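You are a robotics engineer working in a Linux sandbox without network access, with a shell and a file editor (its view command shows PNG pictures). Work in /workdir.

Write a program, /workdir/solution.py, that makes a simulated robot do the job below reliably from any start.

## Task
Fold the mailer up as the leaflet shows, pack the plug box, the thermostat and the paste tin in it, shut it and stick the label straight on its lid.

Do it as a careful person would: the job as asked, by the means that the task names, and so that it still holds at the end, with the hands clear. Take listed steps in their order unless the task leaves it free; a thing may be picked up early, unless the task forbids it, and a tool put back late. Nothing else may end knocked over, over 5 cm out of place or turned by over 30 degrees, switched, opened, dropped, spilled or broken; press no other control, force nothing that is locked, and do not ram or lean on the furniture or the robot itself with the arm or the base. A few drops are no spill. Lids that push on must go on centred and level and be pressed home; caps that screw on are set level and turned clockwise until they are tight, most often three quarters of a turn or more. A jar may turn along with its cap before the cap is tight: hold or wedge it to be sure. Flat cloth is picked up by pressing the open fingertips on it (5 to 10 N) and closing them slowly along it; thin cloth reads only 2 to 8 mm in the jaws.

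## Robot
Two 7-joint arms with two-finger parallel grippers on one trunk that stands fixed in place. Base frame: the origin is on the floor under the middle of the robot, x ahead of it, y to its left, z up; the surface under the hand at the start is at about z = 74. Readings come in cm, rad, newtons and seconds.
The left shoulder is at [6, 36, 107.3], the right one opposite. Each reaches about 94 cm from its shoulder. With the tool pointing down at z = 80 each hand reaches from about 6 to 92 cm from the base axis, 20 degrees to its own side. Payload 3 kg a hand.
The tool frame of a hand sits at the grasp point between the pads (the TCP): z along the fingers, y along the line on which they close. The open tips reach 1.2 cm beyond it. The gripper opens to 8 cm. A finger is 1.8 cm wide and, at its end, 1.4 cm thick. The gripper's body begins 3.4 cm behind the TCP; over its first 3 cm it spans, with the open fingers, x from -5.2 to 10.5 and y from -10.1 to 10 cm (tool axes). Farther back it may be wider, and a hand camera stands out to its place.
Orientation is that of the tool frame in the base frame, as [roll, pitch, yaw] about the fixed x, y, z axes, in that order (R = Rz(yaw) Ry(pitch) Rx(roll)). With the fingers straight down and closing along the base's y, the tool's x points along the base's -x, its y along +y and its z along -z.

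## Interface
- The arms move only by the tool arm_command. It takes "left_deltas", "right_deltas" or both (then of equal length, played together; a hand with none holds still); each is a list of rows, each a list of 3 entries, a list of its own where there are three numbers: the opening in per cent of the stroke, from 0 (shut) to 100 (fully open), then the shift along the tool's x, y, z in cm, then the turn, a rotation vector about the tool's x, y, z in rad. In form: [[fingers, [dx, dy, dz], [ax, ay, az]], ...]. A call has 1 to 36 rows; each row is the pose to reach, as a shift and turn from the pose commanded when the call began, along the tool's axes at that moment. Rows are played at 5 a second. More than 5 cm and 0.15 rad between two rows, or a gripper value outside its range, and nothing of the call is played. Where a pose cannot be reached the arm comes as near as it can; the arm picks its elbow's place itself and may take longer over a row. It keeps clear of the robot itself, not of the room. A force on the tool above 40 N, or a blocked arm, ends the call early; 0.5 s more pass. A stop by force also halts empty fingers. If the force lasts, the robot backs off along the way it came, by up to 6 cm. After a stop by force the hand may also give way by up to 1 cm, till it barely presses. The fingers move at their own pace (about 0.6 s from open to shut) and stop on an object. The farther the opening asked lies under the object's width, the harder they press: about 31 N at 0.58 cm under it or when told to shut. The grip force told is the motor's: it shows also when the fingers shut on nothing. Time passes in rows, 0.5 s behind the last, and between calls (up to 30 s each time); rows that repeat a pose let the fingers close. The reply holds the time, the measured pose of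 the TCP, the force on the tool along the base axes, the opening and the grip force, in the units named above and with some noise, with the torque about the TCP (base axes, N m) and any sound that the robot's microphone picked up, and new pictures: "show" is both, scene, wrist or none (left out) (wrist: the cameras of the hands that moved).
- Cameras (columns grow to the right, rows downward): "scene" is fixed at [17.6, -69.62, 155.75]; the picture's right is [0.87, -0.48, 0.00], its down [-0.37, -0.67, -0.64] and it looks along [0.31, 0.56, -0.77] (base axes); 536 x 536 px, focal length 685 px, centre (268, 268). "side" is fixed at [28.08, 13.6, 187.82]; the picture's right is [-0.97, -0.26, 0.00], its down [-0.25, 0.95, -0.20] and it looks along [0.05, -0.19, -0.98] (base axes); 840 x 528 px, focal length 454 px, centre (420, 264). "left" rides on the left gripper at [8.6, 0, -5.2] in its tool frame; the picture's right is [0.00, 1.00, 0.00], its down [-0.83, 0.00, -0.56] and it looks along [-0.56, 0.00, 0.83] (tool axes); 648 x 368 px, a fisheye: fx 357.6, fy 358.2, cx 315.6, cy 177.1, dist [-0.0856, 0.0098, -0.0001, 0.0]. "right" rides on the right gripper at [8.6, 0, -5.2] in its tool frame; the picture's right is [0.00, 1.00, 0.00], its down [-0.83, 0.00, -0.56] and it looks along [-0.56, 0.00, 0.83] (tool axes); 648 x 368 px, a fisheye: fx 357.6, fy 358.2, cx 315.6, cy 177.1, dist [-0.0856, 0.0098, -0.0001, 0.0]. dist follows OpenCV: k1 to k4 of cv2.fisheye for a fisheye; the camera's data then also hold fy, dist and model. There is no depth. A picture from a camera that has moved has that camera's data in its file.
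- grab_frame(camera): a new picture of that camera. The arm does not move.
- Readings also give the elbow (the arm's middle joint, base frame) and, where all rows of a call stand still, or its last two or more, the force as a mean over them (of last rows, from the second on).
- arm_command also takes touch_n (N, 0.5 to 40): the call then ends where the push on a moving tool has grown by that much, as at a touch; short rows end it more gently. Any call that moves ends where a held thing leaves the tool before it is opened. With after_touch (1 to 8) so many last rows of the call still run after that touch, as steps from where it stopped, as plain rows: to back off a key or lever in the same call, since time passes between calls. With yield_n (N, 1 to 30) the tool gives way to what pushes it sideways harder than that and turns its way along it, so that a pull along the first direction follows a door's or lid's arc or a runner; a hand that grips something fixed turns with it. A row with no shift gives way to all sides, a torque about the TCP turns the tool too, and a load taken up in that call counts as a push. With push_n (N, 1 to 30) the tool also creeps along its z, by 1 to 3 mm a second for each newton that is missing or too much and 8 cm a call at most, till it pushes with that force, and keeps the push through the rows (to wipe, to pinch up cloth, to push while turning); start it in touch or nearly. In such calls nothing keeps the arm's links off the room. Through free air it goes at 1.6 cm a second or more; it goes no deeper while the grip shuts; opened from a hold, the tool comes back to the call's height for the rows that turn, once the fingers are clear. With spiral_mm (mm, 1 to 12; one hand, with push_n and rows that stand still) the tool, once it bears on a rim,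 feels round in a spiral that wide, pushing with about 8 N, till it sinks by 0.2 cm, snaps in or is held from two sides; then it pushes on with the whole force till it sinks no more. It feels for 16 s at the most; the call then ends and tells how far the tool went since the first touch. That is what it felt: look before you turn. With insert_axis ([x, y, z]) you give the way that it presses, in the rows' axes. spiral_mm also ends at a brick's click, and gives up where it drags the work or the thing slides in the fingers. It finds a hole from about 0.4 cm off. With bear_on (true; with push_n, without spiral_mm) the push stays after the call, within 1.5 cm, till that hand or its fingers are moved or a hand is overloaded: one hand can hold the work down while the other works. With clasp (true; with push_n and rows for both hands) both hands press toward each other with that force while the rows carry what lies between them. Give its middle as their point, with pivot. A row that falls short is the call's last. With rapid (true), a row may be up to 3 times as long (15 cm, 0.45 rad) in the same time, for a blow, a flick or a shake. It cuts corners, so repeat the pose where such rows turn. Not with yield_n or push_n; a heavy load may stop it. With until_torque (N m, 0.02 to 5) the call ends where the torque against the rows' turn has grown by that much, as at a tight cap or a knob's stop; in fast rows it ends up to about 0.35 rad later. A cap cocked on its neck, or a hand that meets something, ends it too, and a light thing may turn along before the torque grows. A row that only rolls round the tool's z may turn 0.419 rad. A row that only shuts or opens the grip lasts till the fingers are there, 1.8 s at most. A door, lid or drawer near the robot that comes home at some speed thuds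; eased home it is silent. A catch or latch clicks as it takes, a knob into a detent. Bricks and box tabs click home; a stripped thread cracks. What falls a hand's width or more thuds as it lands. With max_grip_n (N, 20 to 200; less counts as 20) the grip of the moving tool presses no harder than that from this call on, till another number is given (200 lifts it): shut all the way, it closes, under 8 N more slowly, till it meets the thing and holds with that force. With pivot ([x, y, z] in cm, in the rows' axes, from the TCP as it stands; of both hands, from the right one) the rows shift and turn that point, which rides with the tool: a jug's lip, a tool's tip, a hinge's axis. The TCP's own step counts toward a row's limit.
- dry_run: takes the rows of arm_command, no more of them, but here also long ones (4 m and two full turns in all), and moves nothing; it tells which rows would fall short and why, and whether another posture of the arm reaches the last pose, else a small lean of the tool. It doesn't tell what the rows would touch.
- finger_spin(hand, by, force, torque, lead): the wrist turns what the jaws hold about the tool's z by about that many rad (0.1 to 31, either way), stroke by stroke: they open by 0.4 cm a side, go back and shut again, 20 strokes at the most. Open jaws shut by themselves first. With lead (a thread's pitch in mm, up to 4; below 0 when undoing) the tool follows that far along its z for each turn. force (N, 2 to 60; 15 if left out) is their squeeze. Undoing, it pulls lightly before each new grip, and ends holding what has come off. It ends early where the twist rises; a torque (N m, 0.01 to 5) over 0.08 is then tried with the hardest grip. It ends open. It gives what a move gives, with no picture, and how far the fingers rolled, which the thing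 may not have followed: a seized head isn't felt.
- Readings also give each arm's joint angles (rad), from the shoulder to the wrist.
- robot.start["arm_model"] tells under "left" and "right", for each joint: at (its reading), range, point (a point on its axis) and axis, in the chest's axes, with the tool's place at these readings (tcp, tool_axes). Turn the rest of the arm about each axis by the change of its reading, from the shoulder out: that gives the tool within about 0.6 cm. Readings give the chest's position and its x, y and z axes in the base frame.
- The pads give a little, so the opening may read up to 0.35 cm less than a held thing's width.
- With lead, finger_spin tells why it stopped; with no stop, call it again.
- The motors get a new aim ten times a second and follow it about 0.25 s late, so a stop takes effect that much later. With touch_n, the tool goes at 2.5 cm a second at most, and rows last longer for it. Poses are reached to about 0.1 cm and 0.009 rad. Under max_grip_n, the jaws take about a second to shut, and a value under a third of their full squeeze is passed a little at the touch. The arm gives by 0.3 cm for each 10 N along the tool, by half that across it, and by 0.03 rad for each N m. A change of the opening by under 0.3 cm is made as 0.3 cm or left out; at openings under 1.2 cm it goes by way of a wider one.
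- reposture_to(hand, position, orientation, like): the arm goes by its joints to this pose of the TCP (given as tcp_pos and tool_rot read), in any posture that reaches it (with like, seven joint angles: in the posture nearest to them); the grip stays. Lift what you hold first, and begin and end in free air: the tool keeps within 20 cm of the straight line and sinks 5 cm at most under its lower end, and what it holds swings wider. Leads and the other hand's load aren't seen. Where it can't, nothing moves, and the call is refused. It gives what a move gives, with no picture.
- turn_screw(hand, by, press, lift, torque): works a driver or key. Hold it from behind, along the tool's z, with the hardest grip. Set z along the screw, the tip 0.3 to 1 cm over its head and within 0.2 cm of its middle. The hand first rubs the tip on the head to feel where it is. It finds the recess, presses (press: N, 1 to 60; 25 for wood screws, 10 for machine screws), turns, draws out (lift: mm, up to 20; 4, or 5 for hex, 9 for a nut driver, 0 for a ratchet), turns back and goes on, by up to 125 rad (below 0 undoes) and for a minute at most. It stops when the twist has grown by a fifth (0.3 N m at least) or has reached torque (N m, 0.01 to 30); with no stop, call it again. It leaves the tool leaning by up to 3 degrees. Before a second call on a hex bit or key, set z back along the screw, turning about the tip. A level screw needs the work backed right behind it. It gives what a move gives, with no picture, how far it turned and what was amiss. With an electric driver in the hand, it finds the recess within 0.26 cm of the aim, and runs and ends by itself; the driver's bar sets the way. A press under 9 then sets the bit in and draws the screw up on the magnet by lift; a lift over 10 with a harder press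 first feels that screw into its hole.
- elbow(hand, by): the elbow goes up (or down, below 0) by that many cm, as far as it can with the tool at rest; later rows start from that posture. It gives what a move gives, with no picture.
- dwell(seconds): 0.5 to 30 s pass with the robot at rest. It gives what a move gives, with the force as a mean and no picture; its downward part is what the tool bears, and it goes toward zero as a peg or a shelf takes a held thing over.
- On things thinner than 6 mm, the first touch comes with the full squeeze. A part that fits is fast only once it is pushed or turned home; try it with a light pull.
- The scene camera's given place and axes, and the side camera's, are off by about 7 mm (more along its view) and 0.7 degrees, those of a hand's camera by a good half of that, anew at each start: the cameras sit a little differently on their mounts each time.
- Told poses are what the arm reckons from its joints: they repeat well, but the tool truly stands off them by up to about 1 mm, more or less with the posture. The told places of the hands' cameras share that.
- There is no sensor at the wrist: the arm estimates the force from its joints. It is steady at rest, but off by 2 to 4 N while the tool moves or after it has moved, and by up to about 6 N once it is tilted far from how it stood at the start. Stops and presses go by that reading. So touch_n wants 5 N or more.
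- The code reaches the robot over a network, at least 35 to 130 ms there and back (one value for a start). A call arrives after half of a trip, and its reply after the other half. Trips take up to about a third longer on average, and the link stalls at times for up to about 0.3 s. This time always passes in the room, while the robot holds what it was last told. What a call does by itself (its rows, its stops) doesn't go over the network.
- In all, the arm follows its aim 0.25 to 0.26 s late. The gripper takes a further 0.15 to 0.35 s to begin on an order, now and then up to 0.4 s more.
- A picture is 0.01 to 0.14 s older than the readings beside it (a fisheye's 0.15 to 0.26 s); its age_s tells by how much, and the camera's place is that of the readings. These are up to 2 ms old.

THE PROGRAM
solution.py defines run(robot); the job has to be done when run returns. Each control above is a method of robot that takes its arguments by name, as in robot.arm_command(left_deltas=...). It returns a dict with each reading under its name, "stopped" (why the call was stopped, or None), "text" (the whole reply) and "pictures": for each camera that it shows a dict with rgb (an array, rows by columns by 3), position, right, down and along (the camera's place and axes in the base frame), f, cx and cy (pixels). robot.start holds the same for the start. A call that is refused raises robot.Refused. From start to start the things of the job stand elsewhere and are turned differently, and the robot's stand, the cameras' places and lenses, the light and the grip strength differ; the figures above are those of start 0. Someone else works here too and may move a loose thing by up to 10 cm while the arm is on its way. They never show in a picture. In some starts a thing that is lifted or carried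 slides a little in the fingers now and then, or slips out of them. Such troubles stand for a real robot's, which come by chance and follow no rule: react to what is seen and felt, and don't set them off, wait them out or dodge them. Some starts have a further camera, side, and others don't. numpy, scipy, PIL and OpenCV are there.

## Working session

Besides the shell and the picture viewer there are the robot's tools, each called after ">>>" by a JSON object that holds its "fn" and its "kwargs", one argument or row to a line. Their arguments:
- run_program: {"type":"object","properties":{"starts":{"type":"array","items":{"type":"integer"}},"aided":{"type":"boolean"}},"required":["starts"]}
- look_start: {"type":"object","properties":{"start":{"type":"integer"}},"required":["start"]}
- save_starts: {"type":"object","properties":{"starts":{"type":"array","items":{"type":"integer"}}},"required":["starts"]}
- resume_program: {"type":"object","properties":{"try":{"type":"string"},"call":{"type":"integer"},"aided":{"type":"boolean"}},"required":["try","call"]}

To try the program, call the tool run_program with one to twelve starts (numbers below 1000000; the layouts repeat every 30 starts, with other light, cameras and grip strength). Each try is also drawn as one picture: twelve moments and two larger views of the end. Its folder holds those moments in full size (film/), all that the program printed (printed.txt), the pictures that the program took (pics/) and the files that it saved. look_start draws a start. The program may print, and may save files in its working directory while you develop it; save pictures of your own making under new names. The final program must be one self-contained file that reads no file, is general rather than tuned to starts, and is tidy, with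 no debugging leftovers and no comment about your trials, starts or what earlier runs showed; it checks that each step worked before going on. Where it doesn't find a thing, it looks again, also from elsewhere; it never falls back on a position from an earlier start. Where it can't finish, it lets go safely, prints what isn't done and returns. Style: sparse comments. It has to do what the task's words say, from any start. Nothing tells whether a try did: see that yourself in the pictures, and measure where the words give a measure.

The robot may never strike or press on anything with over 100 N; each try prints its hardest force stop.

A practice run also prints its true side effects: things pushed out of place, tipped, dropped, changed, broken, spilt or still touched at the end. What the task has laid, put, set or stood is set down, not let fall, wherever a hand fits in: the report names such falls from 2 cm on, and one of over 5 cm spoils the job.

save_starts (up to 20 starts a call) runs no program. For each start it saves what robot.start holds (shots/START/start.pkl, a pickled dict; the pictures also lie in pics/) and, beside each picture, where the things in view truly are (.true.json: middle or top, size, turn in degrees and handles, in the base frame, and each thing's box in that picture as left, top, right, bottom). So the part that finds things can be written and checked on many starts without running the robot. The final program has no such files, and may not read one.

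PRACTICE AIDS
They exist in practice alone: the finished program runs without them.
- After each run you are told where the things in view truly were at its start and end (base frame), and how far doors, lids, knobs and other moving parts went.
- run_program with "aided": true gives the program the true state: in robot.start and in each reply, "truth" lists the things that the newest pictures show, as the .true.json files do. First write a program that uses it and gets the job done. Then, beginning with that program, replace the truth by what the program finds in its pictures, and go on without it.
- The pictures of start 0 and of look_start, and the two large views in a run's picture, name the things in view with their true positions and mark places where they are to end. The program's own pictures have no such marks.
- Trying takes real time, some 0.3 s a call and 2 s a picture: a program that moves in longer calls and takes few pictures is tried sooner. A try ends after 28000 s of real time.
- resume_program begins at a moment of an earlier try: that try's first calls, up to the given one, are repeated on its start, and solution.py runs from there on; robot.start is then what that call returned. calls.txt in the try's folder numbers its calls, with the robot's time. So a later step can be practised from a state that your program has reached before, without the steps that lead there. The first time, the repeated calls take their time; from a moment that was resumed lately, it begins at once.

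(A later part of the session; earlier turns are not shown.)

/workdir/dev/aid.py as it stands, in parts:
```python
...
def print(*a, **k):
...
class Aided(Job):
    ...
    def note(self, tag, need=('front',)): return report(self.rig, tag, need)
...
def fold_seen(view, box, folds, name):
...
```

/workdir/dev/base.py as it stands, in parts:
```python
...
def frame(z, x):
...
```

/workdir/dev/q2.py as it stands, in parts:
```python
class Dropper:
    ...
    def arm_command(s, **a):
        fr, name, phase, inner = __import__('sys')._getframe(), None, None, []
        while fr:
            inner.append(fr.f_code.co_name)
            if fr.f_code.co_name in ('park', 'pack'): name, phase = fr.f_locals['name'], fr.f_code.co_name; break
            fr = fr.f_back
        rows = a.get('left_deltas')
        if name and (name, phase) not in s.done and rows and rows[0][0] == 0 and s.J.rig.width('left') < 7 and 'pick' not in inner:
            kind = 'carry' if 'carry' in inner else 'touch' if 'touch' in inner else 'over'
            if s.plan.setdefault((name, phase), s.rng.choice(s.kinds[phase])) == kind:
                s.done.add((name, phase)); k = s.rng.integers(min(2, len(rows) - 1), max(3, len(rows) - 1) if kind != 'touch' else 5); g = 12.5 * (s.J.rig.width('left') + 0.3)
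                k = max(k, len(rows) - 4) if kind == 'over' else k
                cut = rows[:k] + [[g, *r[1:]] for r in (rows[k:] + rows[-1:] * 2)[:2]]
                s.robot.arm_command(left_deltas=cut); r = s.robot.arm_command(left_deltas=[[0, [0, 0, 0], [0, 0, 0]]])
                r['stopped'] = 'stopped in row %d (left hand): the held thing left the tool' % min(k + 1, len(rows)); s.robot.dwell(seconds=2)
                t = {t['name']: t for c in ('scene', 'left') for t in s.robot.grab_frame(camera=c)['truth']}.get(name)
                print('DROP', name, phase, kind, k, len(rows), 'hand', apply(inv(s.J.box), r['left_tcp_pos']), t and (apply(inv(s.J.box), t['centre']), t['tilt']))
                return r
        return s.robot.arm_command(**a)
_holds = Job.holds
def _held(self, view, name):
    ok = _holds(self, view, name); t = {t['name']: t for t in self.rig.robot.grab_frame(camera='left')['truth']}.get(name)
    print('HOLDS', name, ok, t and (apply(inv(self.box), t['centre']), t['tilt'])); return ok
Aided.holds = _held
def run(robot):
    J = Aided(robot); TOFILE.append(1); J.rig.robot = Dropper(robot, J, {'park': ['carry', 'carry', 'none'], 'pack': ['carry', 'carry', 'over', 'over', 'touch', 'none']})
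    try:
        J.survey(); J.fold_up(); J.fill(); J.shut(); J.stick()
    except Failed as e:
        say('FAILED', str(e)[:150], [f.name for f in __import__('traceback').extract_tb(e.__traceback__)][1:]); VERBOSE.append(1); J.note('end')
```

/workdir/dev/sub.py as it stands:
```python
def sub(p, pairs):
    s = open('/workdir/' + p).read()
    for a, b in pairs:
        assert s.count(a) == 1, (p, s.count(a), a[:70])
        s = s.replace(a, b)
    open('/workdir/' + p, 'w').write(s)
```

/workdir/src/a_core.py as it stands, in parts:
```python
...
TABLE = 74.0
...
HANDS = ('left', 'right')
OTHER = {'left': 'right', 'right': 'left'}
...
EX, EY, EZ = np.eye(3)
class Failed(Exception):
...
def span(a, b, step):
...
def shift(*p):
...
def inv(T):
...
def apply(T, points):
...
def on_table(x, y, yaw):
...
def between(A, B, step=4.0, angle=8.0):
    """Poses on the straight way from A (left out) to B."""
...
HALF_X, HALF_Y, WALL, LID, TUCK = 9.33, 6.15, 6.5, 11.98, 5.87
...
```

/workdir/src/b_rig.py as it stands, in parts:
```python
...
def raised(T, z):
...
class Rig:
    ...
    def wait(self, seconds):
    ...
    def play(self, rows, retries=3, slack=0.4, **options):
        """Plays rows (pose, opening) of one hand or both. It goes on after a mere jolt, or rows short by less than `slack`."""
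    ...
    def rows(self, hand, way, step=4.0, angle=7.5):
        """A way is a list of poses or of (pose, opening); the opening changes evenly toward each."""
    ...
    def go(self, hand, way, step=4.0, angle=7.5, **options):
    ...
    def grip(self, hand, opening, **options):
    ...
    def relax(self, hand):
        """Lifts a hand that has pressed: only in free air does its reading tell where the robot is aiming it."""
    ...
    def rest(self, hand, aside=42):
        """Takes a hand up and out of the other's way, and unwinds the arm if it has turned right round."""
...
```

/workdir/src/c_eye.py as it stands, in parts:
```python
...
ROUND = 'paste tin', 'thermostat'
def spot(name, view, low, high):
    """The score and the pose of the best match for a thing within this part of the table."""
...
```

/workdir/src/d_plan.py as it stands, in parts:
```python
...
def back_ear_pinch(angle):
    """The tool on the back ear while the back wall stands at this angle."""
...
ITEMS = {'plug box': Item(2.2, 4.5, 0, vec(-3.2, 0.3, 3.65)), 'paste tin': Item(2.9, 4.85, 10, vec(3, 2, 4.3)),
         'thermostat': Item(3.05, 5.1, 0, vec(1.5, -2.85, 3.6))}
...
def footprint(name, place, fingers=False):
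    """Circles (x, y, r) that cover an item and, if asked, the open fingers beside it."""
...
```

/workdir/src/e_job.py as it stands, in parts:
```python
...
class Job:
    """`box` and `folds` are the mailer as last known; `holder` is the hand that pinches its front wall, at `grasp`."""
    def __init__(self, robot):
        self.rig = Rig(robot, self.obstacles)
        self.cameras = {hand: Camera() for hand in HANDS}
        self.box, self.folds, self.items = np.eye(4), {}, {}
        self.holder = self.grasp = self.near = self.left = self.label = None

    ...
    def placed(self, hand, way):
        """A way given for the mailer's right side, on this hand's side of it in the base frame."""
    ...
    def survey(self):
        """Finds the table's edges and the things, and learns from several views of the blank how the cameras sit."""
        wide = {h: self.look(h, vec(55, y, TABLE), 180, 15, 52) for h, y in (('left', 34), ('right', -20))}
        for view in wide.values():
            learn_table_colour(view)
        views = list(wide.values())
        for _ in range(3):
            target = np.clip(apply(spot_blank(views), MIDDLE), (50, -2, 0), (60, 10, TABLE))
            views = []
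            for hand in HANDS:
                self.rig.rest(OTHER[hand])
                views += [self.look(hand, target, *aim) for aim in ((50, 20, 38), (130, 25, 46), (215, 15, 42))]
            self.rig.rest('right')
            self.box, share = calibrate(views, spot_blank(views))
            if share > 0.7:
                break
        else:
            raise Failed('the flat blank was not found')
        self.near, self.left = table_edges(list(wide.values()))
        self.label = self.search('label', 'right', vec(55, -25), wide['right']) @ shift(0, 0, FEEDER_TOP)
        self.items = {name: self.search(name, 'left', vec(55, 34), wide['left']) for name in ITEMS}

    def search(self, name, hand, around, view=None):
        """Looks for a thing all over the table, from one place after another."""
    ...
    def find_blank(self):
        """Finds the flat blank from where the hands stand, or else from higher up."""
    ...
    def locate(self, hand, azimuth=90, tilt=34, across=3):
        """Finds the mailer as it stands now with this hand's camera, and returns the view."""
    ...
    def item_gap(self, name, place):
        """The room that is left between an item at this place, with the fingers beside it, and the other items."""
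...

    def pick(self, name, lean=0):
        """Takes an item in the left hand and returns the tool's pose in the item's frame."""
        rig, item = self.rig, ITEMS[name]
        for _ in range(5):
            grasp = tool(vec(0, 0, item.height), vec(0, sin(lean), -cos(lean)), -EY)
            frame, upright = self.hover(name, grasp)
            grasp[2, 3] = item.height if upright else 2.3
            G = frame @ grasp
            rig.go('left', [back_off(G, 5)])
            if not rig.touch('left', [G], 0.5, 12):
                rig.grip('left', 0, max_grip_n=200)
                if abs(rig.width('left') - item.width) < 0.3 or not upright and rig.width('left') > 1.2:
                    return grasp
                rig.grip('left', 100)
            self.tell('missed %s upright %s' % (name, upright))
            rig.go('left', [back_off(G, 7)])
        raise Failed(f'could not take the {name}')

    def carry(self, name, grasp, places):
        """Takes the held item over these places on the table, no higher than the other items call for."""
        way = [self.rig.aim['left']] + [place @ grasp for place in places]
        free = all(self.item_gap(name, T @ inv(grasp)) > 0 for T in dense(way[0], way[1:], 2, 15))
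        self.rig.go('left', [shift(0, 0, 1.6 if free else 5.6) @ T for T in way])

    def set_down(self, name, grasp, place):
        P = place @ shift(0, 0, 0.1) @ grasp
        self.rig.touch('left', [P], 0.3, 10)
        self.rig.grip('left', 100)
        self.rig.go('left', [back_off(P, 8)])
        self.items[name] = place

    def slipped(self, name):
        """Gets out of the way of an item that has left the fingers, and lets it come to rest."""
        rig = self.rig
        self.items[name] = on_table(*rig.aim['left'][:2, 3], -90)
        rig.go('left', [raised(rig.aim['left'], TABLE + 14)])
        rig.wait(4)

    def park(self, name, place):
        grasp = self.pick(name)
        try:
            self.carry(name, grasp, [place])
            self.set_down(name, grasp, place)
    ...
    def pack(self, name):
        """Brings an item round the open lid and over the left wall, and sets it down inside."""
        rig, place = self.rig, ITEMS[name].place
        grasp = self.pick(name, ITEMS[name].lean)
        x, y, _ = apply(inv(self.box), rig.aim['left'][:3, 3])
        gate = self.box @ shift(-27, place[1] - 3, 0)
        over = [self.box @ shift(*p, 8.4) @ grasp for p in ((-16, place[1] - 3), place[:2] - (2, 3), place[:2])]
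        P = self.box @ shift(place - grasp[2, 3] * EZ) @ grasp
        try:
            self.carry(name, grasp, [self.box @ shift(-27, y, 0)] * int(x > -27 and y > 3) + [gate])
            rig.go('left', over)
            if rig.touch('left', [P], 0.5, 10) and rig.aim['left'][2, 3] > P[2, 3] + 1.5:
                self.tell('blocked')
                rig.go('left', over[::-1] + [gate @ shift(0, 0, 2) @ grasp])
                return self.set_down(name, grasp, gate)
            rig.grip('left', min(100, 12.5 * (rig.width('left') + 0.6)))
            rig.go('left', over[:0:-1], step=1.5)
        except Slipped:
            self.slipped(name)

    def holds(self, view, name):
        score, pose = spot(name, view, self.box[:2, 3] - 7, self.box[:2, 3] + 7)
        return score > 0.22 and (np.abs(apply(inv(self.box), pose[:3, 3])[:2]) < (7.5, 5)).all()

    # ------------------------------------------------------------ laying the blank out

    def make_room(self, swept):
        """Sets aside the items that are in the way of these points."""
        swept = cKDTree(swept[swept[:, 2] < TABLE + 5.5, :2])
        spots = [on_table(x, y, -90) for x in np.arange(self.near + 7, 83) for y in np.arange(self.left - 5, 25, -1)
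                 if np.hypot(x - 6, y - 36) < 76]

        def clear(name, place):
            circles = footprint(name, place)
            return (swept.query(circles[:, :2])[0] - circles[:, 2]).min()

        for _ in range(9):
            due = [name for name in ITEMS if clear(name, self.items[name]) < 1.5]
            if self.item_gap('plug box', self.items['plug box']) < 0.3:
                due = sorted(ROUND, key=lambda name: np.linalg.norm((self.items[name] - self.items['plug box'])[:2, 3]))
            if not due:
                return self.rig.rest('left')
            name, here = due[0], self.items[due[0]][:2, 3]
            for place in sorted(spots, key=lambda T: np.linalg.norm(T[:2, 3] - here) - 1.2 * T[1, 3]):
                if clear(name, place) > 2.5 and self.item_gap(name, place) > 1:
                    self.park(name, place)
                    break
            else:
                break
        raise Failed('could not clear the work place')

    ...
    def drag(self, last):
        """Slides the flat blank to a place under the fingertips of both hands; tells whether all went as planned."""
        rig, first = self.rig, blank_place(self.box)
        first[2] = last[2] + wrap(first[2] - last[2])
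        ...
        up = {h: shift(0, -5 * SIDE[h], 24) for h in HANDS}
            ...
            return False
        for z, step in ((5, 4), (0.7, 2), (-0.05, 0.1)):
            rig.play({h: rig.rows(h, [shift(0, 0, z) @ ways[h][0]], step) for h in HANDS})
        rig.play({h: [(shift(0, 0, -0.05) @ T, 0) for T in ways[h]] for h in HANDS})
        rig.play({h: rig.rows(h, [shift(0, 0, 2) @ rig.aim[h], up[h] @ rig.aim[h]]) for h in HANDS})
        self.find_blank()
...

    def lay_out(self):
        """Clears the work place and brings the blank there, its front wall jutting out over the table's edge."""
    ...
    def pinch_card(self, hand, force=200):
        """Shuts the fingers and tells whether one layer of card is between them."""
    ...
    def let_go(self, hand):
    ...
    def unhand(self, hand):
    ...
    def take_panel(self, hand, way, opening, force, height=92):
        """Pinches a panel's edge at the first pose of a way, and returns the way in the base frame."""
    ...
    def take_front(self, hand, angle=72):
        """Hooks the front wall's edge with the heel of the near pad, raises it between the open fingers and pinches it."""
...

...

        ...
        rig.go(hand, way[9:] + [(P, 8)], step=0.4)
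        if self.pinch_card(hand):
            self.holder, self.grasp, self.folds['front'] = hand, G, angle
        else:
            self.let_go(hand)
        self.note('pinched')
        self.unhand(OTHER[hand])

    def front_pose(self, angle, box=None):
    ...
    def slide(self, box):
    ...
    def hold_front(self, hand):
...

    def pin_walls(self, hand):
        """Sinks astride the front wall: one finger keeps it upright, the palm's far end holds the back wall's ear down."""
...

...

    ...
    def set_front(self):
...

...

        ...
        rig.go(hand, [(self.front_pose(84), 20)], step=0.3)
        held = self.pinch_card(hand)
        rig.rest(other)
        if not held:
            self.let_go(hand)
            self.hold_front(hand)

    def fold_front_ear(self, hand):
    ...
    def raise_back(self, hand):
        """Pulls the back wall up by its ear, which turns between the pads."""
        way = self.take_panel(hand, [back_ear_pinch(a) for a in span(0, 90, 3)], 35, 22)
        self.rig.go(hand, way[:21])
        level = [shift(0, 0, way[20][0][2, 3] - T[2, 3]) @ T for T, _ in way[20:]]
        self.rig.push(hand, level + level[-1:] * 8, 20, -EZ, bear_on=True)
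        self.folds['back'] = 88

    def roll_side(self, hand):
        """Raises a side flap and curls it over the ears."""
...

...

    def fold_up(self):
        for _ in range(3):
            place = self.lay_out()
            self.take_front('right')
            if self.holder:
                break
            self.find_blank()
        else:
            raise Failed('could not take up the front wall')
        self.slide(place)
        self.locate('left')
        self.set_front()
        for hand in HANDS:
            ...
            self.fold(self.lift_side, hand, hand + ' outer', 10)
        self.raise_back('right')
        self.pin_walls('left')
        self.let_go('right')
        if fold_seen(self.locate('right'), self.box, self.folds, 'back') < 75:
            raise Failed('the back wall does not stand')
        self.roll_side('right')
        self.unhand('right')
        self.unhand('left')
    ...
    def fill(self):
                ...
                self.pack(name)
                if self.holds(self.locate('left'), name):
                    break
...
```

```bash
cd /workdir; cat > /tmp/p.py <<'EOF'
exec(open('/workdir/dev/sub.py').read())
sub('src/e_job.py', [
("self.holder = self.grasp = self.near = self.left = self.label = None", "self.holder = self.grasp = self.near = self.left = self.label = self.swept = None"),
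('''        for _ in range(3):
            step(hand)
            if fold_seen(self.locate(hand, *aim), self.box, self.folds, name) > least:
                return
        raise Failed(f'the {name} does not stay folded')
''', '''        for _ in range(5):
            try:
                step(hand)
            except Stopped:
                self.regain()
                self.locate(hand)
                continue
            if fold_seen(self.locate(hand, *aim), self.box, self.folds, name) > least:
                return
        raise Failed(f'the {name} does not stay folded')
'''),
('''    def pick(self, name, lean=0):
        """Takes an item in the left hand and returns the tool's pose in the item's frame."""
        rig, item = self.rig, ITEMS[name]
        for _ in range(5):
            grasp = tool''', '''    def neighbours(self, name):
        """The items that stand close to this one, the nearest first."""
        away = {other: np.linalg.norm((T - self.items[name])[:2, 3]) for other, T in self.items.items()}
        return sorted((other for other in away if other != name and away[other] < 11), key=away.get)

    def pick(self, name, lean=0, tries=5):
        """Takes an item in the left hand, if need be after moving its neighbour. Returns the tool's pose in its frame."""
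        rig, item = self.rig, ITEMS[name]
        for k in range(tries):
            if k == 2 and self.neighbours(name):
                with suppress(Failed):
                    self.park(self.neighbours(name)[0], tries=2)
            grasp = tool'''),
("1.6 if free else 5.6", "1.6 if free else 4.85"),
('''        rig.go('left', [raised(rig.aim['left'], TABLE + 14)])
        rig.wait(4)

    def park(self, name, place):
        grasp = self.pick(name)
        try:
''', '''        rig.grip('left', 100)
        rig.go('left', [raised(rig.aim['left'], TABLE + 14)])
        rig.wait(4)

    def in_the_way(self, name, place, margin):
        circles = footprint(name, place)
        return (self.swept.query(circles[:, :2])[0] - circles[:, 2]).min() < margin

    def parking_place(self, name):
        spots = [on_table(x, y, -90) for x in np.arange(self.near + 7, 83) for y in np.arange(self.left - 5, 25, -1)
                 if np.hypot(x - 6, y - 36) < 76]
        for place in sorted(spots, key=lambda T: np.linalg.norm((T - self.items[name])[:2, 3]) - 1.2 * T[1, 3]):
            if not self.in_the_way(name, place, 2.5) and self.item_gap(name, place) > 1:
                return place
        raise Failed(f'no room to set the {name} aside')

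    def park(self, name, tries=5):
        grasp = self.pick(name, tries=tries)
        place = self.parking_place(name)
        try:
'''),
('''        P = self.box @ shift(place - grasp[2, 3] * EZ) @ grasp
        try:
            self.carry(name, grasp, [self.box @ shift(-27, y, 0)] * int(x > -27 and y > 3) + [gate])
            rig.go('left', over)
''', '''        inside, P = (self.box @ shift(*place[:2], z) @ grasp for z in (4.8, place[2] - grasp[2, 3]))
        try:
            self.carry(name, grasp, [self.box @ shift(-27, y, 0)] * int(x > -27 and y > 3) + [gate])
            rig.go('left', over + between(over[-1], inside, 1.9))
'''),
('''            rig.go('left', over[:0:-1], step=1.5)
        except Slipped:
            self.slipped(name)

    def holds(self, view, name):
        score, pose = spot(name, view, self.box[:2, 3] - 7, self.box[:2, 3] + 7)
        return score > 0.22 and (np.abs(apply(inv(self.box), pose[:3, 3])[:2]) < (7.5, 5)).all()
''', '''            rig.go('left', over[:0:-1], step=1.5)
            self.items[name] = self.box @ shift(*place[:2], 0)
        except Slipped:
            self.slipped(name)

    def packed(self, name):
        """Whether an item is seen in the mailer, or was let go over it and lies nowhere else."""
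        def inside(pose):
            return (np.abs(apply(inv(self.box), pose[:3, 3])[:2]) < (HALF_X, HALF_Y)).all()

        score, pose = spot(name, self.locate('left'), self.box[:2, 3] - 7, self.box[:2, 3] + 7)
        if score > 0.22 and inside(pose) and np.linalg.norm((pose - self.items[name])[:2, 3]) < 4:
            return True
        with suppress(Failed):
            self.items[name] = self.search(name, 'left', self.items[name][:2, 3])
        return inside(self.items[name])
'''),
('''        swept = cKDTree(swept[swept[:, 2] < TABLE + 5.5, :2])
        spots = [on_table(x, y, -90) for x in np.arange(self.near + 7, 83) for y in np.arange(self.left - 5, 25, -1)
                 if np.hypot(x - 6, y - 36) < 76]

        def clear(name, place):
            circles = footprint(name, place)
            return (swept.query(circles[:, :2])[0] - circles[:, 2]).min()

        for _ in range(9):
            due = [name for name in ITEMS if clear(name, self.items[name]) < 1.5]
            if self.item_gap('plug box', self.items['plug box']) < 0.3:
                due = sorted(ROUND, key=lambda name: np.linalg.norm((self.items[name] - self.items['plug box'])[:2, 3]))
            if not due:
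                return self.rig.rest('left')
            name, here = due[0], self.items[due[0]][:2, 3]
            for place in sorted(spots, key=lambda T: np.linalg.norm(T[:2, 3] - here) - 1.2 * T[1, 3]):
                if clear(name, place) > 2.5 and self.item_gap(name, place) > 1:
                    self.park(name, place)
                    break
            else:
                break
        raise''', '''        self.swept = cKDTree(swept[swept[:, 2] < TABLE + 5.5, :2])
        for _ in range(12):
            due = [name for name in ITEMS if self.in_the_way(name, self.items[name], 1.5)]
            if self.item_gap('plug box', self.items['plug box']) < 0.3:
                due = self.neighbours('plug box') + due
            if not due:
                return self.rig.rest('left')
            self.park(due[0])
        raise'''),
('''        for z, step in ((5, 4), (0.7, 2), (-0.05, 0.1)):
            rig.play({h: rig.rows(h, [shift(0, 0, z) @ ways[h][0]], step) for h in HANDS})
        rig.play({h: [(shift(0, 0, -0.05) @ T, 0) for T in ways[h]] for h in HANDS})
''', '''        with suppress(Stopped):
            for z, step in ((5, 4), (0.7, 2), (-0.05, 0.1)):
                rig.play({h: rig.rows(h, [shift(0, 0, z) @ ways[h][0]], step) for h in HANDS})
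            rig.play({h: [(shift(0, 0, -0.05) @ T, 0) for T in ways[h]] for h in HANDS}, retries=6)
'''),
('''    def pin_walls(self, hand):''', '''    def regain(self):
        """Takes both hands off the mailer and, if one of them held its front wall, pinches that anew."""
        holder, self.holder = self.holder, None
        for hand in HANDS:
            self.rig.relax(hand)
            self.let_go(hand)
        for hand in HANDS:
            self.rig.rest(hand)
        if holder:
            self.locate(holder)
            self.hold_front(holder)

    def pin_walls(self, hand):'''),
('''        way = self.take_panel(hand, [back_ear_pinch(a) for a in span(0, 90, 3)], 35, 22)
        self.rig.go(hand, way[:21])
        level = [shift(0, 0, way[20][0][2, 3] - T[2, 3]) @ T for T, _ in way[20:]]
''', '''        way = self.take_panel(hand, map(back_ear_pinch, [*span(self.folds['back'], 60, 3), *span(63, 90, 3)]), 35, 22)
        self.rig.go(hand, way[:-10])
        level = [shift(0, 0, way[-11][0][2, 3] - T[2, 3]) @ T for T, _ in way[-11:]]
'''),
('''        for _ in range(3):
            poses = self.placed(hand, way)
''', '''        way = list(way)
        for _ in range(3):
            poses = self.placed(hand, way)
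'''),
('''    def roll_side(self, hand):''', '''    def stand_walls(self):
        """Leaves the front and the back wall upright under the left hand."""
        self.folds['back'] = 0
        for _ in range(3):
            self.raise_back('right')
            self.pin_walls('left')
            self.let_go('right')
            if fold_seen(self.locate('right'), self.box, self.folds, 'back') > 84:
                return
            self.rig.rest('right')
            self.unhand('left')
            self.folds.update(back=48, front=82)
            self.locate('left')
            self.hold_front('left')
            self.folds['back'] = fold_seen(self.locate('right'), self.box, self.folds, 'back')
        raise Failed('the back wall does not stand')

    def roll_side(self, hand):'''),
('''    def fold_up(self):
        for _ in range(3):
            place = self.lay_out()
            self.take_front('right')
            if self.holder:
                break
            self.find_blank()
        else:
            raise Failed('could not take up the front wall')
        self.slide(place)
        self.locate('left')
''', '''    def take_up(self):
        """Gets the front wall into the right hand, and the blank to the work place."""
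        for _ in range(4):
            place = self.lay_out()
            with suppress(Stopped):
                if self.take_front('right'):
                    return self.slide(place)
            self.holder, self.folds = None, {}
            self.regain()
            self.find_blank()
        raise Failed('could not take up the front wall')

    def fold_up(self):
        self.take_up()
        self.locate('left')
'''),
('''        if self.pinch_card(hand):
            self.holder, self.grasp, self.folds['front'] = hand, G, angle
        else:
            self.let_go(hand)
        self.note('pinched')
        self.unhand(OTHER[hand])
''', '''        held = self.pinch_card(hand)
        self.holder, self.grasp, self.folds['front'] = hand, G, angle
        self.note('pinched')
        self.unhand(OTHER[hand])
        return held
'''),
('''        self.raise_back('right')
        self.pin_walls('left')
        self.let_go('right')
        if fold_seen(self.locate('right'), self.box, self.folds, 'back') < 75:
            raise Failed('the back wall does not stand')
        self.roll_side('right')
''', '''        self.stand_walls()
        self.roll_side('right')
'''),
("if self.holds(self.locate('left'), name):", "if self.packed(name):"),
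])
EOF
python /tmp/p.py; grep -n "holds\|park\|pack\|drag" dev/mock.py | cut -c1-220; cat all
```

```text
104:J.holds = lambda *a: True
105:def _pack(self, name):
113:def _drag(self, last): r.last = last; r.log += ' >%.0f,%.0f,%.0f' % tuple(last)
114:def _park(self, name, place):
118:r.log = ''; wrapped('drag', _drag); wrapped('park', _park); wrapped('pack', _pack)
#!/bin/bash
# all PART [starts]: mock on many layouts
cd /workdir; ./mk $1; shift; L=${@:-$(seq 0 29)}
echo $L | tr ' ' '\n' | xargs -P2 -I{} sh -c 'OMP_NUM_THREADS=1 python dev/mock.py {} > /tmp/m{}.txt 2>&1'; for n in $L; do grep -E '^mock|Error|File' /tmp/m$n.txt | cut -c6-${W:-400}; done
```

```bash
cd /workdir; sed -n 88,135p dev/mock.py | cut -c1-260
```

```text
        r.q[h] = np.array(r.start[h + '_joint angles']); r.P[h] = S['shift'](r.start[h + '_tcp_pos']); r.P[h][:3, :3] = Rotation.from_euler('xyz', r.start[h + '_tool_rot']).as_matrix()
if len(sys.argv) > 2: r.T['mailer'].update(yaw=float(sys.argv[2]), centre=[float(sys.argv[3]), float(sys.argv[4]), 74.1])
if __import__('os').environ.get('PARKED'):
    for n, x in (('plug box', 46), ('paste tin', 57), ('thermostat', 66)): r.T[n].update(centre=[x, 54, 75], yaw=0)
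S['KNOWN'].update(json.loads(__import__('os').environ.get('FOLDS', '{}')))
def report(rig, *a, **k):
    if getattr(r, 'synced', 0): S['KNOWN'].clear(); return S['JOB'].box
    r.synced = 1; return S['true_box'](r.T)
S['report'] = report
_t = S['Rig'].touch
TRUE = [S['true_box'](r.T)]; J = S['Job']; r.synced = 1
S.update(learn_table_colour=lambda v: 0, spot_blank=lambda v: TRUE[0], calibrate=lambda v, b: (b, 1), table_edges=lambda v: EDGES)
def _spot(name, view, low, high):
    if name == 'stuck label': return 1, S['JOB'].box @ S['shift'](2, 0, 0)
    t = r.T[name]; return 1, S['on_table'](*t['centre'][:2], {'plug box': S['wrap'](t['yaw'], 180) - 90, 'label': t['yaw']}.get(name, -90))
S.update(spot=_spot, track=lambda view, box, folds: (1, box))
J.holds = lambda *a: True
def _pack(self, name):
    r.busy = name
    return lambda: (r.T[name].update(centre=[0, 200, 0]), setattr(r, 'busy', None))
J.view = lambda self, hand: 1; J.locate_blank = lambda self, views: setattr(self, 'box', TRUE[0]) or True; J.find_blank = lambda self: (TRUE.__setitem__(0, S['blank_at'](*r.last)), setattr(self, 'box', TRUE[0]))
def wrapped(name, before):
    f = getattr(J, name)
    def g(self, *a, **k): after = before(self, *a); out = f(self, *a, **k); after and after(); return out
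    setattr(J, name, g)
def _drag(self, last): r.last = last; r.log += ' >%.0f,%.0f,%.0f' % tuple(last)
def _park(self, name, place):
    x, y = place[:2, 3]
    r.busy = name; r.log += ' %s(%.0f,%.0f)' % (name[:2], x, y)
    return lambda: (r.T[name].update(centre=[x, y, 75], yaw=0), setattr(r, 'busy', None))
r.log = ''; wrapped('drag', _drag); wrapped('park', _park); wrapped('pack', _pack)
if __import__('os').environ.get('FROM') or len(sys.argv) > 2: r.synced = 0
try: S['run'](r)
except S['Failed'] as e: print('mock FAILED', e, [f.name for f in __import__('traceback').extract_tb(e.__traceback__)][2:])
print('mock', sys.argv[1], r.log, end=' '); print(r.n, 'c', getattr(r, 'grips', ''), *['| %s: %s' % (w, ' '.join('%s %.1f' % kv for kv in d.items())) for w, d in NOTES.items()])
```

```bash
cd /workdir; cat > /tmp/p.py <<'EOF'
exec(open('/workdir/dev/sub.py').read())
sub('dev/mock.py', [
("J.holds = lambda *a: True", "J.packed = lambda self, name: self.locate('left') or True"),
('''def _park(self, name, place):
    x, y = place[:2, 3]
''', '''def _park(self, name):
    x, y = self.parking_place(name)[:2, 3]
''')])
sub('dev/q2.py', [
("_holds = Job.holds\ndef _held(self, view, name):\n    ok = _holds(self, view, name);", "_holds = Job.packed\ndef _held(self, name):\n    ok = _holds(self, name);"),
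("Aided.holds = _held", "Aided.packed = _held")])
EOF
python /tmp/p.py; (W=150 ./all q1 0 1 2 3 4 5 | cut -c1-260)
python - <<'EOF'
s = open('/workdir/dev/q2.py').read()
s = s.replace("        rows = a.get('left_deltas')\n", '''        for key in ('slide', 'scoop_up'):
            h = s.J.holder; rows = a.get(str(h) + '_deltas')
            if key in inner and 'travel' not in inner and key not in s.done and rows and len(rows) > 3 and s.rng.random() < {'slide': 0.6, 'scoop_up': 0.25}[key]:
                s.done.add(key); k = s.rng.integers(2, len(rows)); side = h + '_deltas'
                s.robot.arm_command(**{side: rows[:k] + [[20, *rows[k - 1][1:]]] * 3}); s.robot.arm_command(**{side: [[20, [0, 0, -2], [0, 0, 0]]]})
                r = s.robot.arm_command(**{side: [[0, [0, 0, 0], [0, 0, 0]]]})
                r['stopped'] = 'stopped in row %d (%s hand): the held thing left the tool' % (k, h); print('DROP', key, k, len(rows)); return r
        rows = a.get('left_deltas')
''')
s = s.replace("def run(robot):", '''def _weak(self, hand):
    if getattr(self, 'weak', 0) or np.random.default_rng().random() < 0.4: return Job.raise_back(self, hand)
    self.weak = 1; way = self.take_panel(hand, map(back_ear_pinch, span(0, 74, 3)), 35, 22); self.rig.go(hand, way); self.folds['back'] = 88; print('DROP weak')
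Aided.raise_back = _weak
def run(robot):''').replace("'park': ['carry', 'carry', 'none'], 'pack': ['carry', 'carry', 'over', 'over', 'touch', 'none']", "'park': ['carry', 'none'], 'pack': ['carry', 'over', 'touch', 'none', 'none']")
open('/workdir/dev/q3.py', 'w').write(s)
EOF
./mk q3; python -c "import solution"
```

```text
0 =45,12 t953 [hover l 1.0] [rest l 0.7F] [roll_side r 1.1] [roll_side l 1.0] [look l 0.7F] [hold_box l 0.7] [look l 0.8] [look l 0.8] [rest l 0.
1 =50,10 t877 [rest l 0.7F] 419 c grips left [1.61 0.8 ] | tuck_in/touch: l:lid -1.3
2 =50,23 t951 [rest l 0.7F] [roll_side l 0.8] 467 c grips left [4.69 1.27 5.11 1.05] | look/travel/take_route: dev 14.8 | tuck_in/touch: l:lid -1
3 =45,17 t933 [fold_fron r 1.0] [roll_side r 1.8] [roll_side l 0.9] [hold_box l 1.1] [rest l 0.7F] 467 c grips left [2.9  1.22 2.4  0.97] | fold_
4 =45,7 t904 [rest r 0.7F] [roll_side r 0.8] [roll_side l 0.8] 443 c grips right [0.65] | tuck_in/touch: l:lid -1.3
5 =55,21 t871 [rest l 0.7F] [roll_side l 0.7] 414 c grips right [0.] | tuck_in/touch: l:lid -1.3
```

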